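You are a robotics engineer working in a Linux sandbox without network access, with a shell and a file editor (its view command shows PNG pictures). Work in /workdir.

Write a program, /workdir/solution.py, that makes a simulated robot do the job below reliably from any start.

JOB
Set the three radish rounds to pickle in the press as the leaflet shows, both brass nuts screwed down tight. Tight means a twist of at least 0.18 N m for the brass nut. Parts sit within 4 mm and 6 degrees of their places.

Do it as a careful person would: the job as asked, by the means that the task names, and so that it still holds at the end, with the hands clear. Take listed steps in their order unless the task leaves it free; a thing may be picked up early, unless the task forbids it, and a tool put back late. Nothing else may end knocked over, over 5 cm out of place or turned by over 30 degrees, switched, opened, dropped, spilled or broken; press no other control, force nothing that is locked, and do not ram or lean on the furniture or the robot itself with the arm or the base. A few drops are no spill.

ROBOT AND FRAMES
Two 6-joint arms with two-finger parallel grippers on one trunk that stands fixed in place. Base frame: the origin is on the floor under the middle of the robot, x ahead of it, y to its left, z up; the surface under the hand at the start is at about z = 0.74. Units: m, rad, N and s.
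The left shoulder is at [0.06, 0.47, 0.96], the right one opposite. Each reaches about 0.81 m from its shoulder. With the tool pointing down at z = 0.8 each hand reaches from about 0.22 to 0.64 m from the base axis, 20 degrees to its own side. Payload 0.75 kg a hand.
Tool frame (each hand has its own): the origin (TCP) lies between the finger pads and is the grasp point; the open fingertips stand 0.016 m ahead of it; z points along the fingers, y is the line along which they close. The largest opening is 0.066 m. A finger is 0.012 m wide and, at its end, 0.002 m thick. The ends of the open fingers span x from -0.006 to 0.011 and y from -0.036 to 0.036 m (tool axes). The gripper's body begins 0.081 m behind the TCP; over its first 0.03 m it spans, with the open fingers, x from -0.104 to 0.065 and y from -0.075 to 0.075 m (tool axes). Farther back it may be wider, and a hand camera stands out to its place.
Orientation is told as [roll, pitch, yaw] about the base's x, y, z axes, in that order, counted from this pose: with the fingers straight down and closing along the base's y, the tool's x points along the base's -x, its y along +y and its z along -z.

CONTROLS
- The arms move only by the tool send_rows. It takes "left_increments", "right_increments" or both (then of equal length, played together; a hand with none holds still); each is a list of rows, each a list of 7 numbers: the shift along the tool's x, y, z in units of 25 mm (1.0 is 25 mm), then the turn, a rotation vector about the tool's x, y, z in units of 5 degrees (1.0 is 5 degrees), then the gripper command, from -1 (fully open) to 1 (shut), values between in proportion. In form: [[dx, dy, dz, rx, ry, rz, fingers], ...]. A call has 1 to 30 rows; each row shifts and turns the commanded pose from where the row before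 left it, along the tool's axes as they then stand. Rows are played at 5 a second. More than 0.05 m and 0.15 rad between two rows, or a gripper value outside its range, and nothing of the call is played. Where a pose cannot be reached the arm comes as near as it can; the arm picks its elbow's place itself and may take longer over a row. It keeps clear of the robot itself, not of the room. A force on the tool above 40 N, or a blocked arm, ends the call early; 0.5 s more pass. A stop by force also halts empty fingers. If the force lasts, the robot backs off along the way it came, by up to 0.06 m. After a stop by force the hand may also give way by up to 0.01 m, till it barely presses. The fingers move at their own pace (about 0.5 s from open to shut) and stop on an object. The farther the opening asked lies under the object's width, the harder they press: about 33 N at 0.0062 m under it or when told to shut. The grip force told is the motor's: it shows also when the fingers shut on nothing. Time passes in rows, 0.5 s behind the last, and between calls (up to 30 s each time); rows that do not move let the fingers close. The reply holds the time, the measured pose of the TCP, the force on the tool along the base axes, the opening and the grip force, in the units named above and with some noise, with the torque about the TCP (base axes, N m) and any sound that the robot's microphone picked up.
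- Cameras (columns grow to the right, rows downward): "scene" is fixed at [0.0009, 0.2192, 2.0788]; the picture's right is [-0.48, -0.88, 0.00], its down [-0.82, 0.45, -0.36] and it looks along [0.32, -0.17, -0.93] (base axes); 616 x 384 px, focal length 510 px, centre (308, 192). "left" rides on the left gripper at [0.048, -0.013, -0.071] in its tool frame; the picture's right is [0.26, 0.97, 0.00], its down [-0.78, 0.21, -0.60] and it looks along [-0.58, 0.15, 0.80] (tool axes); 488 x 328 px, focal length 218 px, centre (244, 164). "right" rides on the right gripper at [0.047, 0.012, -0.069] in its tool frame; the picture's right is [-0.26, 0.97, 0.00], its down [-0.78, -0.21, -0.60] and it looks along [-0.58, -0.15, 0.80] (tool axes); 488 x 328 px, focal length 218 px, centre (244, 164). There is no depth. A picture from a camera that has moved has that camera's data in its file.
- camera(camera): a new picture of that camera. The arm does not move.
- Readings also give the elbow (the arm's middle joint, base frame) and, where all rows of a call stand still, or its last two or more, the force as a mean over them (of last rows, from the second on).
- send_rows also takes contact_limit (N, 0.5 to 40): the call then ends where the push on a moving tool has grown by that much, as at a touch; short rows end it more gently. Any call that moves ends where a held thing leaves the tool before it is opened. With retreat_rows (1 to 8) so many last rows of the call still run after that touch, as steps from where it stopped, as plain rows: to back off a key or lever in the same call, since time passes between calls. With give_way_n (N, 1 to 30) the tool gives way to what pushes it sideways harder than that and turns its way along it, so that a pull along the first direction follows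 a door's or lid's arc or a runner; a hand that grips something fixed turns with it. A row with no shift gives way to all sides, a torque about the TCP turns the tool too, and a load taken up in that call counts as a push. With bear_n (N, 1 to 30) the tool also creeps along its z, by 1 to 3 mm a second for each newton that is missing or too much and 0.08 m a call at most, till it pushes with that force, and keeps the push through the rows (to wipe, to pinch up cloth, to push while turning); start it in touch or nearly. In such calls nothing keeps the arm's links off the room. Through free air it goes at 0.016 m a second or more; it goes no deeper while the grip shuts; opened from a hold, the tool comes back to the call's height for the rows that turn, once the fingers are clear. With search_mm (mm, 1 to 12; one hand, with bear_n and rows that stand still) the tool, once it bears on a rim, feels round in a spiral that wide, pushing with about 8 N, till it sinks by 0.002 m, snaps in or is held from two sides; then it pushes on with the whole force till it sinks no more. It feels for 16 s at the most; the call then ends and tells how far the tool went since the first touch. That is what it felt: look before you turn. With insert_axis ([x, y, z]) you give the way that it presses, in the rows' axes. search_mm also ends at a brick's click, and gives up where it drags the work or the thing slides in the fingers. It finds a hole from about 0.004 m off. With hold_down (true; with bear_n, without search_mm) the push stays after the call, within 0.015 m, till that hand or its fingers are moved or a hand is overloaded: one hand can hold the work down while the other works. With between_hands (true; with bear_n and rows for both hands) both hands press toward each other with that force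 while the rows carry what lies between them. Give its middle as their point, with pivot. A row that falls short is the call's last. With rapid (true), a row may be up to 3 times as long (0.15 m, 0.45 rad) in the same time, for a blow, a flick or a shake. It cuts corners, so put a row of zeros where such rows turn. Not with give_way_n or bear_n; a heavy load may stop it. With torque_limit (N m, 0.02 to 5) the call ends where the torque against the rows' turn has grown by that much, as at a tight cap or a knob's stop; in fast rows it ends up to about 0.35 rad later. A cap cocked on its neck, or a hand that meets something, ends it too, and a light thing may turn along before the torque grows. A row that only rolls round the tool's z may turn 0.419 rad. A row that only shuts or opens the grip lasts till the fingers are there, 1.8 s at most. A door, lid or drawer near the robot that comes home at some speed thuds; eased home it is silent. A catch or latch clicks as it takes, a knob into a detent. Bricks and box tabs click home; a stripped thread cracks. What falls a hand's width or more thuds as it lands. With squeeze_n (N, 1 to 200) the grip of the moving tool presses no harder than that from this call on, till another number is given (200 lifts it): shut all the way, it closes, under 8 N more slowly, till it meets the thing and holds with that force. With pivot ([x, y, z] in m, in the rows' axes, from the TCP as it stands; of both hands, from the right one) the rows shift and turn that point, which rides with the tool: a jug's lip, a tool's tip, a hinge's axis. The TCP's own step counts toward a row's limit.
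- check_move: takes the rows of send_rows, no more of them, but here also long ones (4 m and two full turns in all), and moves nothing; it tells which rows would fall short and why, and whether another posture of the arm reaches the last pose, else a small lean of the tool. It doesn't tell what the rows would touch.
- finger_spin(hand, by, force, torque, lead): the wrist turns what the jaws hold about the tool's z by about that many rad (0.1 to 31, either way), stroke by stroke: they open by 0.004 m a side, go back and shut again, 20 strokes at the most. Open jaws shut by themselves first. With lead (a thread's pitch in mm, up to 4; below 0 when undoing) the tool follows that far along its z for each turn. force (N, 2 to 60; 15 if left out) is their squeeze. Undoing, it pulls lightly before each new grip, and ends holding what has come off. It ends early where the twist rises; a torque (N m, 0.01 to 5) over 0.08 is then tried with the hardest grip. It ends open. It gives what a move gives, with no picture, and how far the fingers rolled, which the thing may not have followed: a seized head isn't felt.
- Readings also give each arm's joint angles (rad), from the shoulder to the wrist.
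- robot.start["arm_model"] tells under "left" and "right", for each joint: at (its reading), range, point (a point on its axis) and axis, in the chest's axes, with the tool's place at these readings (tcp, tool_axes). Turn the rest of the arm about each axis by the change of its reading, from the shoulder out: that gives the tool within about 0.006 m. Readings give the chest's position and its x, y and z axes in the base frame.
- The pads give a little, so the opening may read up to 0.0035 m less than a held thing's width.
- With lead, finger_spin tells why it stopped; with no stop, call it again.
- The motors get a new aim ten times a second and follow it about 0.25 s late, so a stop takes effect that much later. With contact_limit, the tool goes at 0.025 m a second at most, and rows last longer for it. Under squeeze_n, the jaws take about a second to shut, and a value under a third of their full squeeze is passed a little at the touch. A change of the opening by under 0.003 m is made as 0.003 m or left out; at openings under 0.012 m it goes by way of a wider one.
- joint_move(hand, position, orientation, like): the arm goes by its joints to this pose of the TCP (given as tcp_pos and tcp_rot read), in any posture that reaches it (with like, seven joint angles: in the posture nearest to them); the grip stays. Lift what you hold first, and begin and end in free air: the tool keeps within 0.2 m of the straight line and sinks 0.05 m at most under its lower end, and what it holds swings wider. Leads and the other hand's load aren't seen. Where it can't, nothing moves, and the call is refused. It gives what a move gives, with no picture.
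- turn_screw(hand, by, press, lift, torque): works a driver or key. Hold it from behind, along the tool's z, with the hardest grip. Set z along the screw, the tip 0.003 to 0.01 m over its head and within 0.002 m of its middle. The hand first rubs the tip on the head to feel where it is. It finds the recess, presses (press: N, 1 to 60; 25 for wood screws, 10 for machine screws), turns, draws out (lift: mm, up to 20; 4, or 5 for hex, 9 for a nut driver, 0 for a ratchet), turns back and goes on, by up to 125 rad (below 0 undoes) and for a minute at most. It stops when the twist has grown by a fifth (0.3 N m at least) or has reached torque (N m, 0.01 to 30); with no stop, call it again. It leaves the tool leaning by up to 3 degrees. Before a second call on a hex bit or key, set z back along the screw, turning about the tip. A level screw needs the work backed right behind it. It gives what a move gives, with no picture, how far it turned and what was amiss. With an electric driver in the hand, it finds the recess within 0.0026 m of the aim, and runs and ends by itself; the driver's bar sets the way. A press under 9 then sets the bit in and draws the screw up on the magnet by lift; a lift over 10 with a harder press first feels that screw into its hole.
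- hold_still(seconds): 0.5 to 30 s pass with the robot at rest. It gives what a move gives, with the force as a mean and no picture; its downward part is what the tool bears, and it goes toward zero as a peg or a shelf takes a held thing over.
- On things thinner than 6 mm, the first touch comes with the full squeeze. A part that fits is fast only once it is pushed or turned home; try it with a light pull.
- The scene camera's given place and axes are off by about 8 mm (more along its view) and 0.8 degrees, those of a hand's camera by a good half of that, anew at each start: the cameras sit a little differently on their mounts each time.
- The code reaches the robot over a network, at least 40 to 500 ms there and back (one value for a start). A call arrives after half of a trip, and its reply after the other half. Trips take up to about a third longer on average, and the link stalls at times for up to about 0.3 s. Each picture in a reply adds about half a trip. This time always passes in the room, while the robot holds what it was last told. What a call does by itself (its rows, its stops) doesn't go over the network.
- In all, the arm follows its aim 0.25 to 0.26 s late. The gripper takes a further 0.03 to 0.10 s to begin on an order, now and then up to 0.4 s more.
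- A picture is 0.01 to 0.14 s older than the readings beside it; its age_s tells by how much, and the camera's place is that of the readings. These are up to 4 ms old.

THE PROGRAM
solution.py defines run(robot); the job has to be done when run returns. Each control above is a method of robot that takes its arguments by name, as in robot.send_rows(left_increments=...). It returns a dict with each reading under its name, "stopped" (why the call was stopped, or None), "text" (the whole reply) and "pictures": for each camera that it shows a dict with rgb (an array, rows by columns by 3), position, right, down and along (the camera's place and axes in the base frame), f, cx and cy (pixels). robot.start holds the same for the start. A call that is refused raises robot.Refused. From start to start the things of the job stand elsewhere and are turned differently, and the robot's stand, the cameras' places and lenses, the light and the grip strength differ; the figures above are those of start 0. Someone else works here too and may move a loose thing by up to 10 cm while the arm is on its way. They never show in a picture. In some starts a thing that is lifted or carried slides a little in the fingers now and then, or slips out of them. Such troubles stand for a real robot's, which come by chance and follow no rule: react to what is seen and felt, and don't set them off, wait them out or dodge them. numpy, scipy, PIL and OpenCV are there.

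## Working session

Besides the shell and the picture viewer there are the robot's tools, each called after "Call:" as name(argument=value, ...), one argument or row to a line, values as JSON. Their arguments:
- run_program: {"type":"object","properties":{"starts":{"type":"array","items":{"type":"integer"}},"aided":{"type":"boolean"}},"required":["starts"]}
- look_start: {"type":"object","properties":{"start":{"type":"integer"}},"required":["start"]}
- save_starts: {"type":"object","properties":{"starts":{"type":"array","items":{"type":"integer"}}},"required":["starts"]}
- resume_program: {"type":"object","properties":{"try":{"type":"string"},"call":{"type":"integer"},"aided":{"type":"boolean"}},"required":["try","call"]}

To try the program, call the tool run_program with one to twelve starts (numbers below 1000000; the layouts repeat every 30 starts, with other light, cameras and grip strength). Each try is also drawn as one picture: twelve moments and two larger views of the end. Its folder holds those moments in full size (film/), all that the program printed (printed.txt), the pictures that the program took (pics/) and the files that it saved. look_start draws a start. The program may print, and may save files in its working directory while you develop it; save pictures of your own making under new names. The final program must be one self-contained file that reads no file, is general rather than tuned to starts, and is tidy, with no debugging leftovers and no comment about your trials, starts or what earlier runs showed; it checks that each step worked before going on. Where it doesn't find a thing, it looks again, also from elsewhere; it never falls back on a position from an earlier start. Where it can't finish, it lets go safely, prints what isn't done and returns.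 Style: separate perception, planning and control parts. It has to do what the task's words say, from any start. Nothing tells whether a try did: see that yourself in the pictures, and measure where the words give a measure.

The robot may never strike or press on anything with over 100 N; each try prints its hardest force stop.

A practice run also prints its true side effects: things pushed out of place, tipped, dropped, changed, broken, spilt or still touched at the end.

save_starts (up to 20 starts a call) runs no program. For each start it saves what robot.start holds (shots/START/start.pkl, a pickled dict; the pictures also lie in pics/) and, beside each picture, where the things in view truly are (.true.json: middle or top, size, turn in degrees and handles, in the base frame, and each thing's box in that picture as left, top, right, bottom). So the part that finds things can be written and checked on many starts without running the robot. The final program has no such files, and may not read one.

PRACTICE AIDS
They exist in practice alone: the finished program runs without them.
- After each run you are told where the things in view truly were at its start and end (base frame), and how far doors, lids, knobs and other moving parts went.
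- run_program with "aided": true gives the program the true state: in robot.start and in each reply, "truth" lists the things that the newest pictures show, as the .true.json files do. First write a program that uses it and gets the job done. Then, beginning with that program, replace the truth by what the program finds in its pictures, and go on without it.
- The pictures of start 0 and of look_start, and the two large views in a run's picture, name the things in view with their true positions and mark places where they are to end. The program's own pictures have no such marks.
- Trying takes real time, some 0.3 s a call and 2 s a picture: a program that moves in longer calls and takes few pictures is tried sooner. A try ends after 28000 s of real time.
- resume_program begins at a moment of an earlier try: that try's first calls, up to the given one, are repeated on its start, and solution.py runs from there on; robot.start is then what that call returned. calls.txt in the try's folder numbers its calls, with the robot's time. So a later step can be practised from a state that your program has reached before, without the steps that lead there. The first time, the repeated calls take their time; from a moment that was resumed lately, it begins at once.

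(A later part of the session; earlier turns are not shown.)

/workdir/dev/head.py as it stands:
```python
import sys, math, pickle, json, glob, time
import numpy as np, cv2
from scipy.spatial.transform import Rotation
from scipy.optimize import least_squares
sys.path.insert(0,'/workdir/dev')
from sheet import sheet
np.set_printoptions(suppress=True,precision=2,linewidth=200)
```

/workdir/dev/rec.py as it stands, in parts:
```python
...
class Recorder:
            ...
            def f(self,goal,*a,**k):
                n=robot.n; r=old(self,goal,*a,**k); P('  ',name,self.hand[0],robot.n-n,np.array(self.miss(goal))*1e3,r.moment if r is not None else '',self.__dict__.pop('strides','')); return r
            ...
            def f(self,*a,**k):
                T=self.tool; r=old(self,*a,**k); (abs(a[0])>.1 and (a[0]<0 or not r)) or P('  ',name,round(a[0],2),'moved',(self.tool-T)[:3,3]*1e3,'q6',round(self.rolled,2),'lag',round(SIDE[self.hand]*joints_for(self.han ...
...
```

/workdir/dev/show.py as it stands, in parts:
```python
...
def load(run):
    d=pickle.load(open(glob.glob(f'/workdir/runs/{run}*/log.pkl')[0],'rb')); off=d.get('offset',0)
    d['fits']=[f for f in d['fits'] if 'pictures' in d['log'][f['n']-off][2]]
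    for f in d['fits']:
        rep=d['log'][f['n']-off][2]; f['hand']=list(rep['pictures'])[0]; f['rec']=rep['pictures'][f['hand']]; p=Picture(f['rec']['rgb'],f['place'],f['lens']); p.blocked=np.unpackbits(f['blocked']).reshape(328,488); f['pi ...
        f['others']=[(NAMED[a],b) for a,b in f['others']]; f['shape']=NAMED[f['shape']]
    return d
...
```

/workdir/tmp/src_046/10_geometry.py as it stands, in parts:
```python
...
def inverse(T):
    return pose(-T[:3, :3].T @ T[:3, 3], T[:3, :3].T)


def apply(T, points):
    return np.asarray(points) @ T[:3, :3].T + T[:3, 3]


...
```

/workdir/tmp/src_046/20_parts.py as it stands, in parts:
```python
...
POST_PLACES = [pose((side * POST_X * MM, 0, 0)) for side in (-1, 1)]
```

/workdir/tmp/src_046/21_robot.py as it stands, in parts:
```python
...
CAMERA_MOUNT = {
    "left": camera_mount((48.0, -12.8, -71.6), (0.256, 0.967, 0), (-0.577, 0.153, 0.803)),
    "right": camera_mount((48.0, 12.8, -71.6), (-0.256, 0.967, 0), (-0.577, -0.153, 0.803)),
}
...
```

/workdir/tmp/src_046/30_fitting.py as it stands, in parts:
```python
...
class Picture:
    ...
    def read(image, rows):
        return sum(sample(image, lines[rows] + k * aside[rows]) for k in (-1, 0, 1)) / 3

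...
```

```bash
cd /workdir && awk '/^\[507 .*CARRY/{p=1} /^\[590/{p=0} p' runs/049_start22/dev.txt | cut -c1-250 | grep -v "fit uptur" | head -70; python dev/trace.py 049_start22 528 567 | cut -c1-200
```

```text
[507 850s] CARRY nut left lean 0 merit 4.6 [360.5  -5.7] -> nut 2 screwed tight
[511 864s]    fit nut 0.79/49 [ 0.8 -0.1 -1.3] [-0.   0.  -4.1] err [ 1.8  1.7 -2.6] yaw 0.0 tilt 0.0/0
[511 864s]    fit nut 0.77/48 [ 1.  -0.1 -3. ] [0.  0.  0.1] err [ 1.7  1.8 -4.2] yaw 0.0 tilt 0.0/0
[512 866s]    settle l 0 [ 1.2 -1.3 -1.8]  
[513 866s]    fit nut 0.77/48 [ 1.2 -0.6 -1. ] [-0.   0.1 -0. ] err [ 0.9  2.9 -5.2] yaw 0.0 tilt 0.1/0
[514 868s]    fingers 44 -> 44.0 0.1
[515 869s]    settle l 1 [ 1.1 -0.  -2.7]  
[518 873s]    descend l 3 [ 2.  -2.4 -4.4]   0.9/2 0.8/1 2.0/2
[519 874s]    fingers 0 -> 28.3 20.0
[522 876s]    fit nut 0.76/40 [ 1.4  0.9 -0.9] [ 0. -0. -0.] err [-0.4  3.1 -5.9] yaw 0.0 tilt 0.6/1
[522 876s]    fit nut 0.68/36 [ 1.9  1.1 -1.5] [ 0.  -0.1  0. ] err [-0.9  3.1 -6.5] yaw 0.0 tilt 0.7/1
[526 893s]    fit nut 0.58/31 [-0.5  0.1  0.4] [ 0. -0.  0.] err [-1.8  4.6 -4.4] yaw 0.0 tilt 0.7/1
[526 893s]    fit nut 0.66/35 [-0.1  0.3 -0.1] [ 0. -0.  0.] err [-2.1  4.9 -4.9] yaw 0.0 tilt 0.7/1
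[526 893s]    fit nut 0.56/31 [ 6.3  0.8 -7.3] [ 0. -0. -0.] err [ -4.3  11.  -12. ] yaw 0.0 tilt 0.7/1
[526 893s]    fit tub 0.97/48 [-2.8 -2.2  0.2] [ 0.  -0.5 -0.9] err [ 2.2  3.6 -0.2] yaw 1.3 tilt 0.5/0
[528 895s]    fit nut 0.64/34 [ 0.1  0.1 -0.2] [ 0. -0.  0.] err [-1.7  5.2 -5.3] yaw 0.0 tilt 0.3/1
[528 895s]    fit nut 0.64/34 [ 0.9  0.4 -1.5] [ 0. -0.  0.] err [-2.2  5.9 -6.5] yaw 0.0 tilt 0.3/1
[528 895s]    fit nut 0.61/33 [ 6.2  0.8 -6.9] [ 0.  0. -0.] err [ -3.9  11.  -11.9] yaw 0.0 tilt 0.3/1
[528 895s]    fit tub 1.00/47 [-0.1  0.4 -0.9] [ 0. -0.  0.] err [ 1.8  3.5 -1.1] yaw 1.3 tilt 0.6/0
[530 898s]    settle l 2 [0.2 1.5 0.6]  
[531 898s]    fit nut 0.64/34 [ 0.1  0.1 -0.1] [ 0. -0. -0.] err [-1.   5.  -5.8] yaw 0.0 tilt 0.2/1
[531 898s]    fit nut 0.67/36 [ 0.4  0.2 -0.6] [ 0. -0.  0.] err [-1.2  5.2 -6.3] yaw 0.0 tilt 0.2/1
[531 898s]    fit nut 0.49/27 [ 5.5 -0.  -6.8] [ 0.  -0.1 -0. ] err [ -2.2  10.2 -12.5] yaw 0.0 tilt 0.2/1
[531 898s]    fit tub 1.00/47 [ 0.1 -0.  -0.4] [-0.  -0.1  0. ] err [ 1.8  3.5 -1.5] yaw 1.3 tilt 0.6/0
[531 898s]    settle l 0 [0.2 1.7 0.6]  
[535 902s]    settle l 4 [ 0.2 -0.3  0.5]  
[541 910s]    descend l 6 [ 4.7  8.6 -1.9]   1.1/-1 0.4/2 2.2/6 3.3/6 5.0/5 4.7/6
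[545 914s]    settle l 2 [ 0.7  0.3 -1.5]  
[549 919s]    descend l 4 [ 2.7 16.1 -3.1] [ 0.1  0.  -0. ]  0.4/1 0.7/0 2.3/7
[552 922s]    settle l 1 [ 1.  -0.4  0.3]  
[558 930s]    descend l 6 [4.  6.4 4.3]   1.4/1 2.1/0 1.7/3 3.7/6 4.0/7 4.0/7
[559 934s]    roll 4.93 moved [-13.8  -8.   -2.1] q6 -0.89 lag -0.002 F [-2.6, 2.5, -0.5] M -0.04 open 25.5 | stopped in row 11 (left hand): the torque grew by the amount asked; the commanded pose is  [] | true [(array([  -3., -108.,  106.]), 179.0, 
[560 935s]    fingers 40 -> 40.3 0.0
[565 940s]    settle l 4 [  8.7   1.8 -10.5]  
[566 941s]    fingers 0 -> 17.6 19.8
[567 942s]    fingers 40 -> 39.8 0.1
[567 942s] SETBACK the nut is not between the fingers
[568 943s]    fingers 46 -> 45.6 0.1
[574 955s] TIGHTEN left
[576 962s]    fit tub 1.00/65 [-0.8 -0.3 -1.3] [ 0.1 -0.8 -0.3] err [ 1.6  3.4 -1.6] yaw 0.5 tilt 0.8/0
[577 964s]    settle l 0 [ 2.2 -1.3 -1.3]  
[578 964s]    fit tub 0.99/50 [ 0.2 -0.2 -0.1] [-0.1 -0.1  0.2] err [ 1.6  3.5 -1.7] yaw 0.7 tilt 0.8/0
[579 966s]    fingers 44 -> 43.7 0.1
[579 966s]    settle l 0 [ 1.5  0.  -4.8]  
[582 969s]    descend l 3 [ 0.4 -0.1 -1.6]   1.1/2 0.8/1 0.4/1
[583 970s]    fingers 0 -> 7.3 20.3
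[583 970s] SETBACK the fingers did not close on the part
[584 971s]    fingers 13 -> 13.2 0.0
529 l 2 daim [  0 -13  16   4 -19   3] dq [  0   1   7   4 -17   0] lag [ -1 -30  -1   0   0   1] [469.9 102.9 880.4] F [ 4 -4  0] 
530 l 2 daim [ 0  0 -9 -3 10  0] dq [ 0  0  0 -3  8  0] lag [ -1 -29 -11   0   2   1] [469.1 104.4 880.6] F [-2  0 -2] 
532 l 2 daim [13  0 15 -3  1 13] dq [ 5  1 18 -1 -8  8] lag [  6 -31 -14  -2  12   6] [465.1 104.3 874.7] F [ 4 -4 -1] 
533 l 2 daim [  1   1 -16   1   6  -3] dq [ 2 -1 -7 -4 10  0] lag [  6 -29 -23   3   8   3] [464.8 104.3 877.3] F [-1  2 -1] 
534 l 2 daim [-5 -1  8  6 -6 -6] dq [ 1  2 -5  0  0  2] lag [ -1 -31 -10   9   2  -5] [465.1 103.  877.7] F [ 1 -2 -1] 
535 l 2 daim [ 1  1 -4 -1  7  4] dq [ 0 -1  2  5  3 -1] lag [  1 -29 -16   3   7   1] [463.9 103.1 877.5] F [ 1  0 -1] 
536 l 3 daim [  0 -16  26   0 -26   0] dq [  0  -1  10   3 -18   0] lag [  0 -44   0   0  -2   1] [464.4 101.9 875. ] F [ 4 -5 -1] 
537 l 3 daim [  0  28  10   0 -13   0] dq [  0   0  13  -2 -13   1] lag [  1 -16  -3   1  -1   0] [464.3 102.7 871.5] F [-2  3  2] 
538 l 3 daim [  0   5   8   0 -11   0] dq [  1   0   3   0 -13   1] lag [ -1 -11   2   1   0  -1] [465.1 101.  870.5] F [ 1 -2  6] 
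539 l 3 daim [  1   4   6  -4 -10   6] dq [ 0  1  1 -1 -7  0] lag [ 0 -8  7 -2 -3  4] [465.9 100.3 869.9] F [0 0 6] 
540 l 3 daim [  0   4   6   0 -10  -3] dq [  0   3   4   1 -14  -2] lag [ 0 -7 10 -3  1  4] [466.8  98.8 867.3] F [ 1 -2  5] 
541 l 3 daim [ 0  4  5 -1 -9  1] dq [  0   5   7  -1 -10   1] lag [ 0 -8  8 -3  2  3] [466.7  99.  862.4] F [ 1 -2  6] 
542 l 2 daim [  0 -18 -14   4   0  -2] dq [ 0 -2  3 -2 -1  1] lag [  0 -25  -9   3   4   0] [466.7  99.5 862.5] F [-2  2 -1] 
543 l 3 daim [  0 -22 -15  -2  20   0] dq [  1   1 -17   0  23  -1] lag [  0 -47  -8   1   1   1] [466.2  99.4 867. ] F [ 2 -3 -2] 
544 l 2 daim [-13  17 -38   0  54 -12] dq [ -8  -3 -18   0  41  -7] lag [ -6 -27 -28   1  14  -4] [466.7 104.7 874. ] F [-1  1 -2] 
545 l 2 daim [ 5 -2  0 -7 -1 10] dq [ -1   2 -17  -2  14  -1] lag [  0 -31 -11  -4  -1   7] [468.3 104.3 878.2] F [-3  3 -1] 
546 l 3 daim [ 0 18 14  0 -9  0] dq [  0   2   4  -2 -10   1] lag [ -1 -14  -1  -1   0   6] [469.1 103.8 876.1] F [ 1 -1  1] 
547 l 3 daim [  0   4   8   0 -11  -2] dq [  0   6   6   0 -11   1] lag [ -1 -16   1  -1   0   3] [469.3 103.6 871.3] F [0 0 0] 
548 l 3 daim [  0   4   8  -1 -11   1] dq [  1  -1   8   1 -17   0] lag [ -1 -11   1  -2   7   4] [470.1 102.2 869.7] F [ 2 -3  7] 
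549 l 2 daim [  1 -18  -7   2  -5  -2] dq [ 0 -1  0 -1 -3 -1] lag [  0 -28  -7   1   5   3] [470.8 102.2 869.9] F [ 3 -3  3] 
550 l 2 daim [ 0 -1  0 -1 -3 -1] dq [0 0 1 0 0 0] lag [ -1 -28  -7   0   2   2] [470.7 102.2 869.9] F [ 2 -3  0] 
551 l 3 daim [  0 -20 -19   0  22   0] dq [ 0 -6 -4 -1 16  1] lag [ -1 -42 -22   0   8   1] [469.3 103.3 874.1] F [ 0  0 -2] 
552 l 2 daim [-14  41 -34   7  32 -12] dq [ -8  12 -34   2  32  -6] lag [ -7 -14 -22   5   7  -5] [472.8 105.5 877.6] F [-4  5 -1] 
553 l 3 daim [  6   4  17  -8 -13   6] dq [ -2   1   8  -4 -16  -3] lag [  1 -11 -13   1  11   5] [474.9 106.2 874.4] F [ 1 -1  1] 
554 l 3 daim [-6  5  5  8 -8 -6] dq [-1 10  1  5  4  1] lag [ -4 -16  -9   5  -1  -2] [473.3 107.4 868.5] F [-4  4  0] 
555 l 3 daim [  3   3   7   4 -13  -2] dq [ -2   2  -2   3 -10  -2] lag [  1 -14  -1   6  -4  -2] [475.3 106.1 868.2] F [-1  2  3] 
556 l 3 daim [ -6   4   7   5 -10  -2] dq [ -3   0   4   3 -16   1] lag [ -2 -11   2   8   2  -5] [477.5 105.3 866.9] F [ 1 -1  6] 
557 l 3 daim [ 11   4   6  -9 -10  11] dq [  0   0   6   3 -10   0] lag [ 9 -6  2 -4  2  6] [477.7 104.6 865.3] F [2 0 7] 
558 l 3 daim [-4  4  5  1 -9 -3] dq [  2   6   6   0 -13   1] lag [ 3 -9  2 -4  6  2] [477.2 103.3 860.3] F [ 2 -1  7] 
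559 l 29 daim [   22     9     5    12    10 -1685] dq [   25     0     7     8    15 -1682] lag [0 0 0 0 0 0] [463.4  95.4 858.2] F [-3  2  0] stopped in row 11 (left hand): the torque grew by the am
560 l 1 daim [0 0 0 0 0 0] dq [ 0  1 -2 -4 -6  8] lag [ 0 -1  2  4  6 -8] [464.9  94.7 858.1] F [ 2 -3  1] 
561 l 4 daim [   0    0    0    0    0 1458] dq [   0    1   -1    0    3 1447] lag [ 0 -2  3  4  3  3] [464.7  94.9 858. ] F [ 1 -2  0] 
562 l 2 daim [-15 -14   2  20  -6 -42] dq [-11  -2   4  17  -9 -28] lag [ -5 -14   1   8   6 -11] [467.5  96.1 858.2] F [ 3 -3  0] 
563 l 2 daim [-5 -2  5 -4 -7 -3] dq [-5 -1  1  0 -1 -5] lag [ -5 -15   5   3   0  -8] [469.3  98.4 858.2] F [ 2 -2 -1] 
564 l 2 daim [-5 -1  3 -2 -6 -1] dq [-3  1  0 -2 -7 -4] lag [ -8 -16   9   2   1  -5] [471.5  98.7 858.1] F [ 3 -3  0] 
565 l 2 daim [-5  0  2 -2 -1  8] dq [-3 -1  1  5 -1  1] lag [-10 -15   9  -5   0   1] [471.8  99.1 858.1] F [ 2 -3 -1] 
566 l 1 daim [0 0 0 0 0 0] dq [ 2 -1  4  1 -4  4] lag [-12 -13   6  -6   4  -3] [470.7  98.1 857.8] F [ 3 -5  2] 
567 l 1 daim [0 0 0 0 0 0] dq [-10  -1   2  -4  -2   1] lag [ -2 -12   4  -2   5  -4] [475. 103. 858.] F [ 2 -2  0] 
```

```bash
cd /workdir && python dev/show.py 049_start22 "[511,513,522,526,528,531]" 1.3 && python - <<'E'
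import pickle,numpy as np
d=pickle.load(open('/workdir/runs/049_start22/log.pkl','rb'))
for n in list(range(518,569)):
    tr=d['log'][n][2].get('truth') or []
    print(n,d['log'][n][0][:4],[(t['centre'],t.get('tilt')) for t in tr if t['name']=='brass nut' and t['centre'][1]>-.05],[(t['centre'],t['yaw']) for t in tr if t['name']=='press tub'], d['log'][n][2].get('left_opening'))
E
```

```text
518 send [([0.358, -0.007, 0.755], 0)] [([0.465, -0.008, 0.799], -92.0)] 0.044
519 send [([0.359, -0.006, 0.755], 0)] [([0.465, -0.008, 0.799], -92.0)] 0.0283
520 send [([0.359, -0.006, 0.757], 0)] [([0.465, -0.008, 0.799], -92.0)] 0.0283
521 send [([0.358, -0.005, 0.778], 1)] [([0.465, -0.008, 0.799], -92.0)] 0.0283
522 came [([0.358, -0.005, 0.778], 1)] [([0.465, -0.008, 0.799], -92.0)] None
523 send [([0.401, 0.034, 0.875], 1)] [([0.465, -0.008, 0.799], -92.0)] 0.0283
524 send [([0.454, 0.087, 0.909], 1)] [([0.465, -0.008, 0.799], -92.0)] 0.0283
525 send [([0.464, 0.103, 0.915], 1)] [([0.465, -0.008, 0.799], -92.0)] 0.0283
526 came [([0.465, 0.103, 0.915], 1)] [([0.465, -0.008, 0.799], -92.0)] None
527 send [([0.471, 0.098, 0.879], 1)] [([0.465, -0.008, 0.799], -92.0)] 0.0283
528 came [([0.471, 0.098, 0.879], 1)] [([0.465, -0.008, 0.799], -92.0)] None
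529 send [([0.471, 0.096, 0.877], 1)] [([0.465, -0.008, 0.799], -92.0)] 0.0283
530 send [([0.47, 0.098, 0.877], 1)] [([0.465, -0.008, 0.799], -92.0)] 0.0283
531 came [([0.47, 0.098, 0.877], 1)] [([0.465, -0.008, 0.799], -92.0)] None
532 send [([0.466, 0.098, 0.871], 1)] [([0.465, -0.008, 0.799], -92.0)] 0.0283
533 send [([0.466, 0.098, 0.874], 1)] [([0.465, -0.008, 0.799], -92.0)] 0.0283
534 send [([0.466, 0.097, 0.874], 1)] [([0.465, -0.008, 0.799], -92.0)] 0.0283
535 send [([0.465, 0.097, 0.874], 1)] [([0.465, -0.008, 0.799], -92.0)] 0.0283
536 send [([0.466, 0.096, 0.871], 1)] [([0.465, -0.008, 0.799], -92.0)] 0.0283
537 send [([0.466, 0.096, 0.868], 1)] [([0.465, -0.008, 0.799], -92.0)] 0.0283
538 send [([0.467, 0.094, 0.867], 6)] [([0.465, -0.008, 0.799], -92.0)] 0.0283
539 send [([0.467, 0.094, 0.867], 10)] [([0.465, -0.008, 0.799], -92.0)] 0.0283
540 send [([0.468, 0.092, 0.865], 27)] [([0.465, -0.008, 0.799], -92.0)] 0.0283
541 send [([0.468, 0.092, 0.862], 51)] [([0.465, -0.008, 0.799], -92.0)] 0.0274
542 send [([0.468, 0.092, 0.862], 53)] [([0.465, -0.008, 0.799], -92.0)] 0.0274
543 send [([0.468, 0.092, 0.867], 53)] [([0.465, -0.008, 0.799], -92.0)] 0.0274
544 send [([0.468, 0.097, 0.873], 54)] [([0.465, -0.008, 0.799], -92.0)] 0.0274
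545 send [([0.47, 0.097, 0.878], 54)] [([0.465, -0.008, 0.799], -92.0)] 0.0274
546 send [([0.471, 0.096, 0.876], 54)] [([0.465, -0.008, 0.799], -92.0)] 0.0274
547 send [([0.471, 0.096, 0.871], 54)] [([0.465, -0.008, 0.799], -92.0)] 0.0274
548 send [([0.472, 0.094, 0.87], 62)] [([0.465, -0.008, 0.799], -92.0)] 0.0274
549 send [([0.472, 0.094, 0.87], 62)] [([0.465, -0.008, 0.799], -92.0)] 0.0274
550 send [([0.473, 0.094, 0.871], 62)] [([0.465, -0.008, 0.799], -92.0)] 0.0274
551 send [([0.471, 0.095, 0.875], 63)] [([0.465, -0.008, 0.799], -92.0)] 0.0274
552 send [([0.475, 0.097, 0.878], 63)] [([0.465, -0.008, 0.799], -92.0)] 0.0274
553 send [([0.477, 0.098, 0.875], 63)] [([0.465, -0.008, 0.799], -92.0)] 0.0274
554 send [([0.475, 0.099, 0.869], 63)] [([0.465, -0.008, 0.799], -92.0)] 0.0274
555 send [([0.477, 0.098, 0.869], 63)] [([0.465, -0.008, 0.799], -92.0)] 0.0274
556 send [([0.479, 0.097, 0.868], 62)] [([0.465, -0.008, 0.799], -92.0)] 0.0274
557 send [([0.48, 0.096, 0.866], 69)] [([0.465, -0.008, 0.799], -92.0)] 0.0274
558 send [([0.479, 0.094, 0.864], 91)] [([0.465, -0.008, 0.799], -92.0)] 0.0258
559 send [([0.46, 0.09, 0.863], 99)] [([0.465, -0.008, 0.799], -92.0)] 0.0255
560 send [([0.462, 0.087, 0.86], 90)] [([0.465, -0.008, 0.799], -92.0)] 0.0403
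561 send [([0.462, 0.087, 0.86], 90)] [([0.465, -0.008, 0.799], -92.0)] 0.0403
562 send [([0.462, 0.087, 0.86], 90)] [([0.465, -0.008, 0.799], -92.0)] 0.0403
563 send [([0.462, 0.087, 0.86], 90)] [([0.465, -0.008, 0.799], -92.0)] 0.0403
564 send [([0.462, 0.085, 0.86], 90)] [([0.465, -0.008, 0.799], -92.0)] 0.0403
565 send [([0.462, 0.085, 0.86], 90)] [([0.465, -0.008, 0.799], -92.0)] 0.0406
566 send [([0.471, 0.083, 0.86], 91)] [([0.468, -0.007, 0.799], -93.0)] 0.0176
567 send [([0.471, 0.083, 0.86], 90)] [([0.468, -0.007, 0.799], -93.0)] 0.0398
568 send [([0.471, 0.083, 0.86], 90)] [([0.468, -0.007, 0.799], -93.0)] 0.0456
```

View /workdir/tmp/a.png

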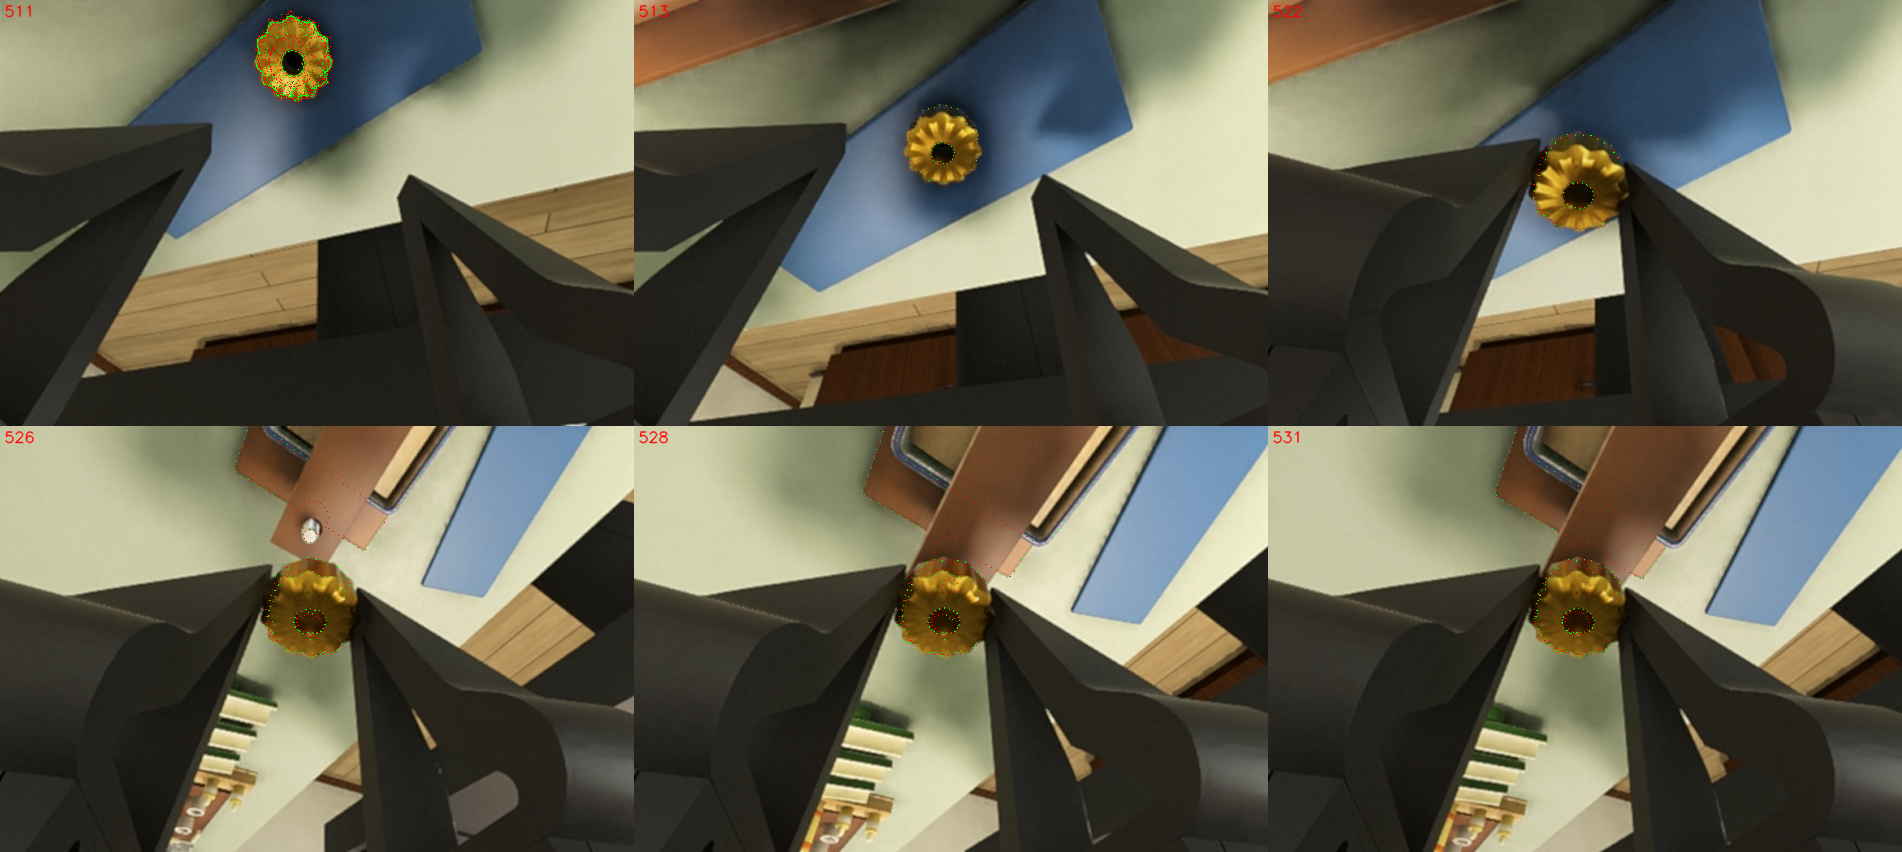

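```bash
cd /workdir && cat > dev/n2.py <<'E'
exec(open('/workdir/dev/lib.py').read())
import re
rows=[]
for D in sorted(glob.glob('/workdir/runs/0[34][0-9]*')):
    if D<'/workdir/runs/036' or not os.path.exists(D+'/log.pkl'): continue
    d=pickle.load(open(D+'/log.pkl','rb')); L=open(D+'/dev.txt').read().split('\n'); off=d.get('offset',0)
    carries=[(int(m.group(1)),m.group(2)) for l in L for m in [re.match(r'\[(\d+) \d+s\] CARRY nut (\w+) .*screwed',l)] if m]
    for n0,hand in carries:
        fs=[f for f in d['fits'] if n0<f['n']<n0+32]
        tubs=[f for f in fs if f['shape']=='tub']
        if len(tubs)<3: continue
        ft=tubs[2]; ns=[f for f in fs if f['n']==ft['n'] and f['shape']=='nut']
        if not ns: continue
        fn=ns[0]; tr=ft['truth']; tub=[t for t in tr if t['name']=='press tub']
        c=apply(fn['pose'],[0,0,.009]); nut=min([t for t in tr if t['name']=='brass nut'],key=lambda t:np.linalg.norm(c-t['centre']))
        # the true stud is where the nut ends
        end=[r for _,_,r in d['log'] if r.get('truth')]
        ends=[t for k in range(ft['n']-off+25,min(ft['n']-off+45,len(d['log']))) for t in d['log'][k][2].get('truth') or [] if t['name']=='brass nut' and np.linalg.norm(np.array(t['centre'])-nut['centre'])<.03]
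        if not ends: continue
        stud=np.median([t['centre'] for t in ends],axis=0)
        est=min([(ft['pose']@p)[:3,3] for p in POST_PLACES],key=lambda p:np.linalg.norm(p[:2]-c[:2]))
        e=(c-nut['centre'])-np.r_[est[:2]-stud[:2],est[2]-.74]
        R=(ft['place']@inverse(CAMERA_MOUNT[hand]))[:3,:3]; et=R.T@e*1e3
        rest=[f for f in fs if f['shape']=='nut' and f['n']<tubs[0]['n']]
        zs=[round((apply(f['pose'],[0,0,.009])[2]-min([t for t in f['truth'] if t['name']=='brass nut'] or [dict(centre=[0,0,0])],key=lambda t:np.linalg.norm(f['pose'][:3,3]-t['centre']))['centre'][2])*1e3,1) for f in rest]
        print(D[-11:],hand[0],'tool xyz err',et.round(1),'nut z',round((c-nut['centre'])[2]*1e3,1),'tub z',round((est[2]-.74)*1e3,1),[float(z) for z in zs]); rows.append([*et,(c-nut['centre'])[2]*1e3])
r=np.array(rows); print(r.mean(0),r.std(0)); print(np.corrcoef(r.T)); 
for k in (2,3): p=np.polyfit(r[:,k],r[:,0],1); print(p,(r[:,0]-np.polyval(p,r[:,k])).std())
E
python dev/n2.py; sed -n 165,302p src/32_survey.py
```

```text
/036_start0 r tool xyz err [-2.6 -0.4  2.8] nut z -1.8 tub z 0.9 [-0.0, -0.8, -1.3, -1.5]
/036_start0 l tool xyz err [-2.4 -0.4  4.7] nut z -2.3 tub z 2.4 [-2.6, -2.9, -4.2, -4.6]
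/036_start5 r tool xyz err [-2.  -0.2  0.8] nut z -0.6 tub z 0.1 [-0.2, -1.5, -1.2]
/036_start5 l tool xyz err [-1.2 -1.   3.9] nut z -4.0 tub z -0.1 [-1.4, -3.4, -3.1, -3.4]
/037_start1 r tool xyz err [-0.4 -0.4  3. ] nut z -2.1 tub z 0.9 [-0.1, -0.7, -1.9, -1.8]
/037_start1 l tool xyz err [ 0.4 -0.5  4.7] nut z -0.7 tub z 4.1 [0.1, -0.5, -1.5, -1.5]
/037_start2 r tool xyz err [-0.4  0.   1.9] nut z -2.1 tub z -0.2 [0.5, -0.4, -1.1]
/037_start2 l tool xyz err [-0.5 -1.   1.5] nut z -0.6 tub z 0.9 [0.7, -1.7, -2.0, -2.0]
/037_start4 r tool xyz err [ 1.9 -0.9  3.6] nut z -0.1 tub z 3.5 [1.3, 1.2, 0.2]
/037_start4 l tool xyz err [-2.3  2.   1.9] nut z -0.9 tub z 1.0 [-0.4, -1.7, -2.0, -3.8]
/038_start6 r tool xyz err [-2.6 -1.7  1.7] nut z -1.9 tub z -0.2 [0.2, -0.7, -1.0, -1.0]
039_start10 r tool xyz err [-1.8 -0.4  1. ] nut z -1.7 tub z -0.7 [0.9, 1.0, -1.2, -1.9]
039_start10 l tool xyz err [-1.2  2.2  1.5] nut z -0.3 tub z 1.2 [2.4, 0.2, -0.1, -0.8, -1.0]
039_start11 r tool xyz err [-0.8 -0.   4.5] nut z -2.8 tub z 1.6 [0.4, -0.1, -1.8, -2.7, -2.8]
/039_start7 r tool xyz err [-1.  -0.3  3.7] nut z -1.4 tub z 2.3 [0.6, 0.3, 0.1, -0.0, -0.2]
/039_start7 l tool xyz err [ 0.2 -0.2  0.5] nut z 0.3 tub z 0.8 [-0.3, -1.2, -3.1, -1.8, -1.9]
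/040_start9 r tool xyz err [-0.2 -1.2  6.6] nut z -2.3 tub z 4.4 [1.1, 1.6, -0.1, -0.6, -0.7]
/040_start9 l tool xyz err [-0.9 -0.9  0.1] nut z 0.7 tub z 0.8 [2.8, 2.8, 0.9, 0.2, 0.0]
041_start12 r tool xyz err [-1.   0.   3.1] nut z -1.5 tub z 1.5 [0.4, 0.4, 0.4, 0.0, 0.1]
041_start12 l tool xyz err [-1.   1.3  1.9] nut z 1.0 tub z 2.9 [1.1, 0.0, -1.4, -1.7, -1.9]
041_start13 r tool xyz err [-1.7  0.4  1.6] nut z -0.7 tub z 1.0 [0.8, 0.2, -0.2, -0.1, -1.1]
041_start13 r tool xyz err [-1.7  0.4  1.6] nut z -0.7 tub z 1.0 [0.2, -0.2, -0.1, -1.1]
041_start13 l tool xyz err [-1.9  2.3  1.4] nut z -1.0 tub z 0.4 [1.9, 1.8, -0.1, -0.8, -1.2]
041_start14 r tool xyz err [0.7 0.2 1.2] nut z -0.9 tub z 0.3 [-1.3, -2.5, -0.9, -1.4, -1.4]
041_start14 l tool xyz err [-1.8 -0.1  1.7] nut z 0.2 tub z 1.9 [0.0, 0.3, -1.0, -0.1, -0.0]
045_start15 r tool xyz err [ 0.5 -0.3  1.6] nut z -1.5 tub z 0.1 [0.6, 0.9, -0.3, -1.2]
045_start15 l tool xyz err [-1.2  2.   0.8] nut z 0.2 tub z 1.1 [0.4, 0.1, -1.0, -2.9, -3.3]
045_start16 r tool xyz err [ 0.3  0.9 -0. ] nut z 0.5 tub z 0.5 [0.7, 0.2, -1.1, -0.8, -1.1]
045_start16 l tool xyz err [-1.9  2.1  1.2] nut z -0.1 tub z 1.1 [3.4, 3.6, 1.7, 0.1, 0.1]
045_start17 r tool xyz err [-1.9 -0.9  1.4] nut z -1.3 tub z 0.1 [-2.5, -2.8, -2.5, -1.8, -2.1]
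045_start17 l tool xyz err [0.2 0.1 2.2] nut z -0.8 tub z 1.5 [1.1, 0.5, -0.0, -1.0, -1.6]
045_start29 r tool xyz err [-0.2  1.6  2.1] nut z -1.6 tub z 0.6 [-1.3, -1.2, -0.8, -1.2, -1.2]
045_start29 l tool xyz err [-1.5  0.5  4.5] nut z 0.1 tub z 4.6 [0.2, -0.1, -1.0, -2.5, -2.6]
046_start18 r tool xyz err [-0.6  0.   2.1] nut z -2.1 tub z 0.0 [1.5, 1.8, 0.7, -0.3]
046_start18 l tool xyz err [ 0.7 -0.2  4.2] nut z -3.7 tub z 0.5 [-0.5, -0.9, -3.1, -4.3, -13.0]
046_start19 r tool xyz err [ 0.2 -1.4  2.6] nut z -0.4 tub z 2.2 [1.6, 1.8, 0.6, -0.2, -0.2]
046_start21 r tool xyz err [-1.6  0.3  3.5] nut z -2.1 tub z 1.4 [-0.9, -0.2, -1.7, -1.1, -1.1]
046_start21 l tool xyz err [-1.8  3.   3.4] nut z -2.2 tub z 1.2 [-0.9, -1.6, -3.4, -4.4, -6.6]
049_start19 r tool xyz err [-0.  -0.8  3.1] nut z -0.2 tub z 2.9 [3.3, 1.5, 1.3, 0.1, 0.0]
049_start19 l tool xyz err [-1.7 -0.6  5. ] nut z -3.4 tub z 1.5 [0.2, -0.4, -1.7, -2.8, -2.8]
049_start20 r tool xyz err [3.9 0.9 3.9] nut z -1.4 tub z 2.5 [0.8, 0.7, 0.3, -0.3, -0.5]
049_start20 l tool xyz err [ 1.2 -0.9  3.6] nut z -0.4 tub z 3.3 [1.2, 0.7, -0.3, -1.3, -2.5]
049_start22 r tool xyz err [-2.5 -0.   1.6] nut z -1.8 tub z -0.2 [-1.2, -3.3, -1.5, -1.6, -1.5]
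049_start22 l tool xyz err [15.4  2.1  4.4] nut z -4.5 tub z 0.0 [-1.3, -3.0, -3.9, -4.6, -5.3]
049_start23 r tool xyz err [-0.8  0.   2.4] nut z 0.0 tub z 2.4 [2.8, 2.7, 0.9, 0.6, 0.6]
049_start23 l tool xyz err [0.1 0.5 3.1] nut z -1.2 tub z 1.9 [-1.5, -2.0, -3.2, -4.4, -12.6]
[-0.43  0.18  2.56 -1.22] [2.68 1.09 1.44 1.23]
[[ 1.    0.16  0.26 -0.31]
 [ 0.16  1.   -0.19  0.08]
 [ 0.26 -0.19  1.   -0.56]
 [-0.31  0.08 -0.56  1.  ]]
[ 0.49 -1.67] 2.5870731304556664
[-0.67 -1.24] 2.5521851391624826
    """How well the sightings, a list for each picture, bear out that a thing lies at T."""
    return sum(max((s.support ** 3 * math.exp(-(apart(s.pose, T) / 0.018) ** 2) for s in sightings), default=0)
               for sightings in found)


class World:
    """Where the parts are, where the table is bare, and where other things stand."""

    def __init__(self):
        self.tub, self.grid, self.plate = Thing(TUB), Thing(GRID), Thing(PLATE)
        self.bar, self.board = Thing(BAR), Thing(BOARD)
        self.radishes, self.nuts = [Thing(RADISH) for _ in range(3)], [Thing(NUT) for _ in range(2)]
        self.things = [self.tub, self.board, self.grid, self.plate, self.bar, *self.radishes, *self.nuts]
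        self.bare = self.clutter = None
        self.refuted = []  # poses at which a thing was wrongly thought to lie

    def others(self, *excluded):
        return [(t.shape, t.pose) for t in self.things if t.pose is not None and t not in excluded]

    def missing(self):
        return [t for t in self.things if t.pose is None and t is not self.board]

    def loose_within(self, points, *excluded):
        """The parts, not yet in place, that reach into the hull of these points; nearest first."""
        def outline(corners):
            return cv2.convexHull(np.float32(corners[:, :2] / MM))

        loose = [t for t in self.things[2:] if t.pose is not None and t.seat is None and t not in excluded and
                 cv2.intersectConvexConvex(outline(points), outline(apply(t.pose, t.shape.corners)))[0]]
        return sorted(loose, key=lambda t: np.linalg.norm(t.position - points.mean(0)))

    def place(self, thing, T):
        """Set the pose of a thing; the tub keeps its x axis to the left, and takes its contents along."""
        thing.pose = T @ turn_pose(math.pi) if thing is self.tub and T[1, 0] < 0 else T
        for seated in self.things:
            if thing is self.tub and seated.seat is not None:
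                seated.pose = thing.pose @ seated.seat

    def put(self, thing, seat):
        """Note that a thing has this pose along the tub's axes."""
        thing.seat, thing.pose = seat, self.tub.pose @ seat

    def level_under(self, point, thing):
        """Height of whatever the thing would rest on with its middle over this point."""
        tops = [(t.pose[2, 3], t.shape.top_at(apply(inverse(t.pose), point))) for t in self.things
                if t.pose is not None and t is not thing and (t.shape.symmetry or t.seat is not None)]
        return max((base + top for base, top in tops if top and thing.shape not in (TUB, BOARD)), default=TABLE_Z)

    def in_tub(self, thing):
        return (np.abs(apply(inverse(self.tub.pose), thing.position)[:2]) < GRID.size[:2] / 2).all()

    def leans(self, thing):
        """Whether a round thing lies partly on the board's edge."""
        if thing.shape.symmetry or self.board.pose is None:
            return False
        beyond = (np.abs(apply(inverse(self.board.pose), thing.position)) - BOARD.size / 2)[:2].max()
        return -0.005 < beyond < thing.shape.size[0] / 2

    def resting(self, thing):
        """A thing's pose without the tilt and the height that one viewpoint has made out."""
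        return flat_pose(*thing.position[:2], yaw_of(thing.pose), self.level_under(thing.position, thing))

    def lay_flat(self, thing):
        self.place(thing, self.resting(thing))

    def _confirm(self, view, thing, point, yaw):
        """Fit the thing on the first surface along the line of sight; None if the picture does not bear it out."""
        eye, shape = view.picture.place[:3, 3], thing.shape
        for level in TABLE_Z + np.arange(110, -1, -2) * MM:
            top = level + shape.centres[0, 2] + shape.slabs[0, 2]
            T = flat_pose(*(eye + (point - eye) * (eye[2] - top) / (eye[2] - point[2]))[:2], yaw, level)
            if 0 <= self.level_under(T[:3, 3], thing) - level < 0.003:
                break
        sighting = fit(view.picture, shape, T, resting_doubt(shape, 6, 4), self.others(thing), tries=2)
        return sighting if sighting.support > 0.45 and sighting.count >= 12 else None

    def search(self, pictures, wanted):
        """Find those of the wanted things that have no pose; the best attested sightings go first."""
        views = [TopView(picture) for picture in pictures]
        for shape in dict.fromkeys(t.shape for t in wanted if t.pose is None):
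            kin = [t for t in self.things if t.kind is shape]
            lacking = [t for t in kin if t.pose is None and t in wanted]
            found = [[sighting for place in view.candidates(shape, len(kin) + 2)
                      if (sighting := self._confirm(view, lacking[0], *place))] for view in views]
            rated = [(evidence(sighting.pose, found), sighting.pose) for sighting in itertools.chain(*found)]
            for weight, T in sorted(rated, key=lambda pair: -min(pair[0], CLEAR * len(views))):
                least = CLEAR if any(apart(T, other) < 0.015 for other in self.refuted) else FAINT
                if (lacking and weight > least * math.sqrt(len(views))
                        and all(t.pose is None or apart(T, t.pose) > 0.7 * shape.size[0] for t in kin)):
                    self.place(lacking.pop(0), T)

    def refute(self, thing):
        """Forget where a thing is; only clear evidence puts it there again."""
        self.refuted.append(thing.pose)
        thing.lose()

    def renew(self, picture):
        """Drop the poses that the picture does not bear out, and search for those things."""
        for thing in self.things:
            if thing.pose is not None and thing.seat is None:
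                sighting = fit(picture, thing.shape, thing.pose, resting_doubt(thing.shape, 5, 3),
                               self.others(thing), tries=1)
                if sighting.support < 0.45 or sighting.count < 12:
                    thing.lose()
                elif np.abs(apply(sighting.pose - thing.pose, thing.shape.corners)).max() > 0.006:
                    self.place(thing, sighting.pose)
        self.search([picture], self.things)

    def chart(self, picture):
        """Take what is neither table nor one of the parts for clutter to be kept clear of."""
        view = TopView(picture)
        parts, eye = np.zeros_like(view.top), picture.place[:3, 3]
        for shape, T in self.others():
            corners = apply(T, shape.corners)
            thrown = eye + (corners - eye) * (eye[2] - view.LEVEL) / (eye[2] - corners[:, 2:])
            cv2.fillConvexPoly(parts, view.RASTER.hull(np.vstack([corners, thrown])), 1)
        ahead = view.points[..., 0]
        clutter = ~view.table & ((view.top > 0) | (ahead > 0.36))
        clutter = cv2.morphologyEx(clutter.astype(np.uint8), cv2.MORPH_CLOSE, view.RASTER.disc(0.006))
        clutter[cv2.dilate(parts, view.RASTER.disc(0.012)) > 0] = 0
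        clutter = cv2.morphologyEx(clutter, cv2.MORPH_OPEN, view.RASTER.disc(0.015))
        depth = cv2.distanceTransform(clutter, cv2.DIST_L2, 3) * view.RASTER.cell
        # One picture gives no heights: broad things count as taller, and the back as a wall.
        self.clutter = np.maximum(clutter * (TABLE_Z + 0.055 + 0.3 * depth), TABLE_Z + 1.5 * (ahead - BACK))
        self.bare = (view.top > 0) & (self.clutter <= TABLE_Z)


def scene_picture(record, correction=np.eye(4)):
    return Picture(record["rgb"], correction @ told_place(record), told_lens(record))


def scene_correction(record, rough_tub, tub):
    """The motion of the scene camera that makes it agree with the hands about the tub."""
    picture = scene_picture(record)
    doubt = carried(spread(np.array([8, 8, 20]), 0.8), picture.place, rough_tub)
    seen = fit(picture, TUB, rough_tub, doubt / 4 + resting_doubt(TUB, 3, 1)).pose
    level = flat_pose(*seen[:2, 3], yaw_of(seen), seen[2, 3])
    return flat_pose(*tub[:2, 3], yaw_of(tub)) @ inverse(level)
```

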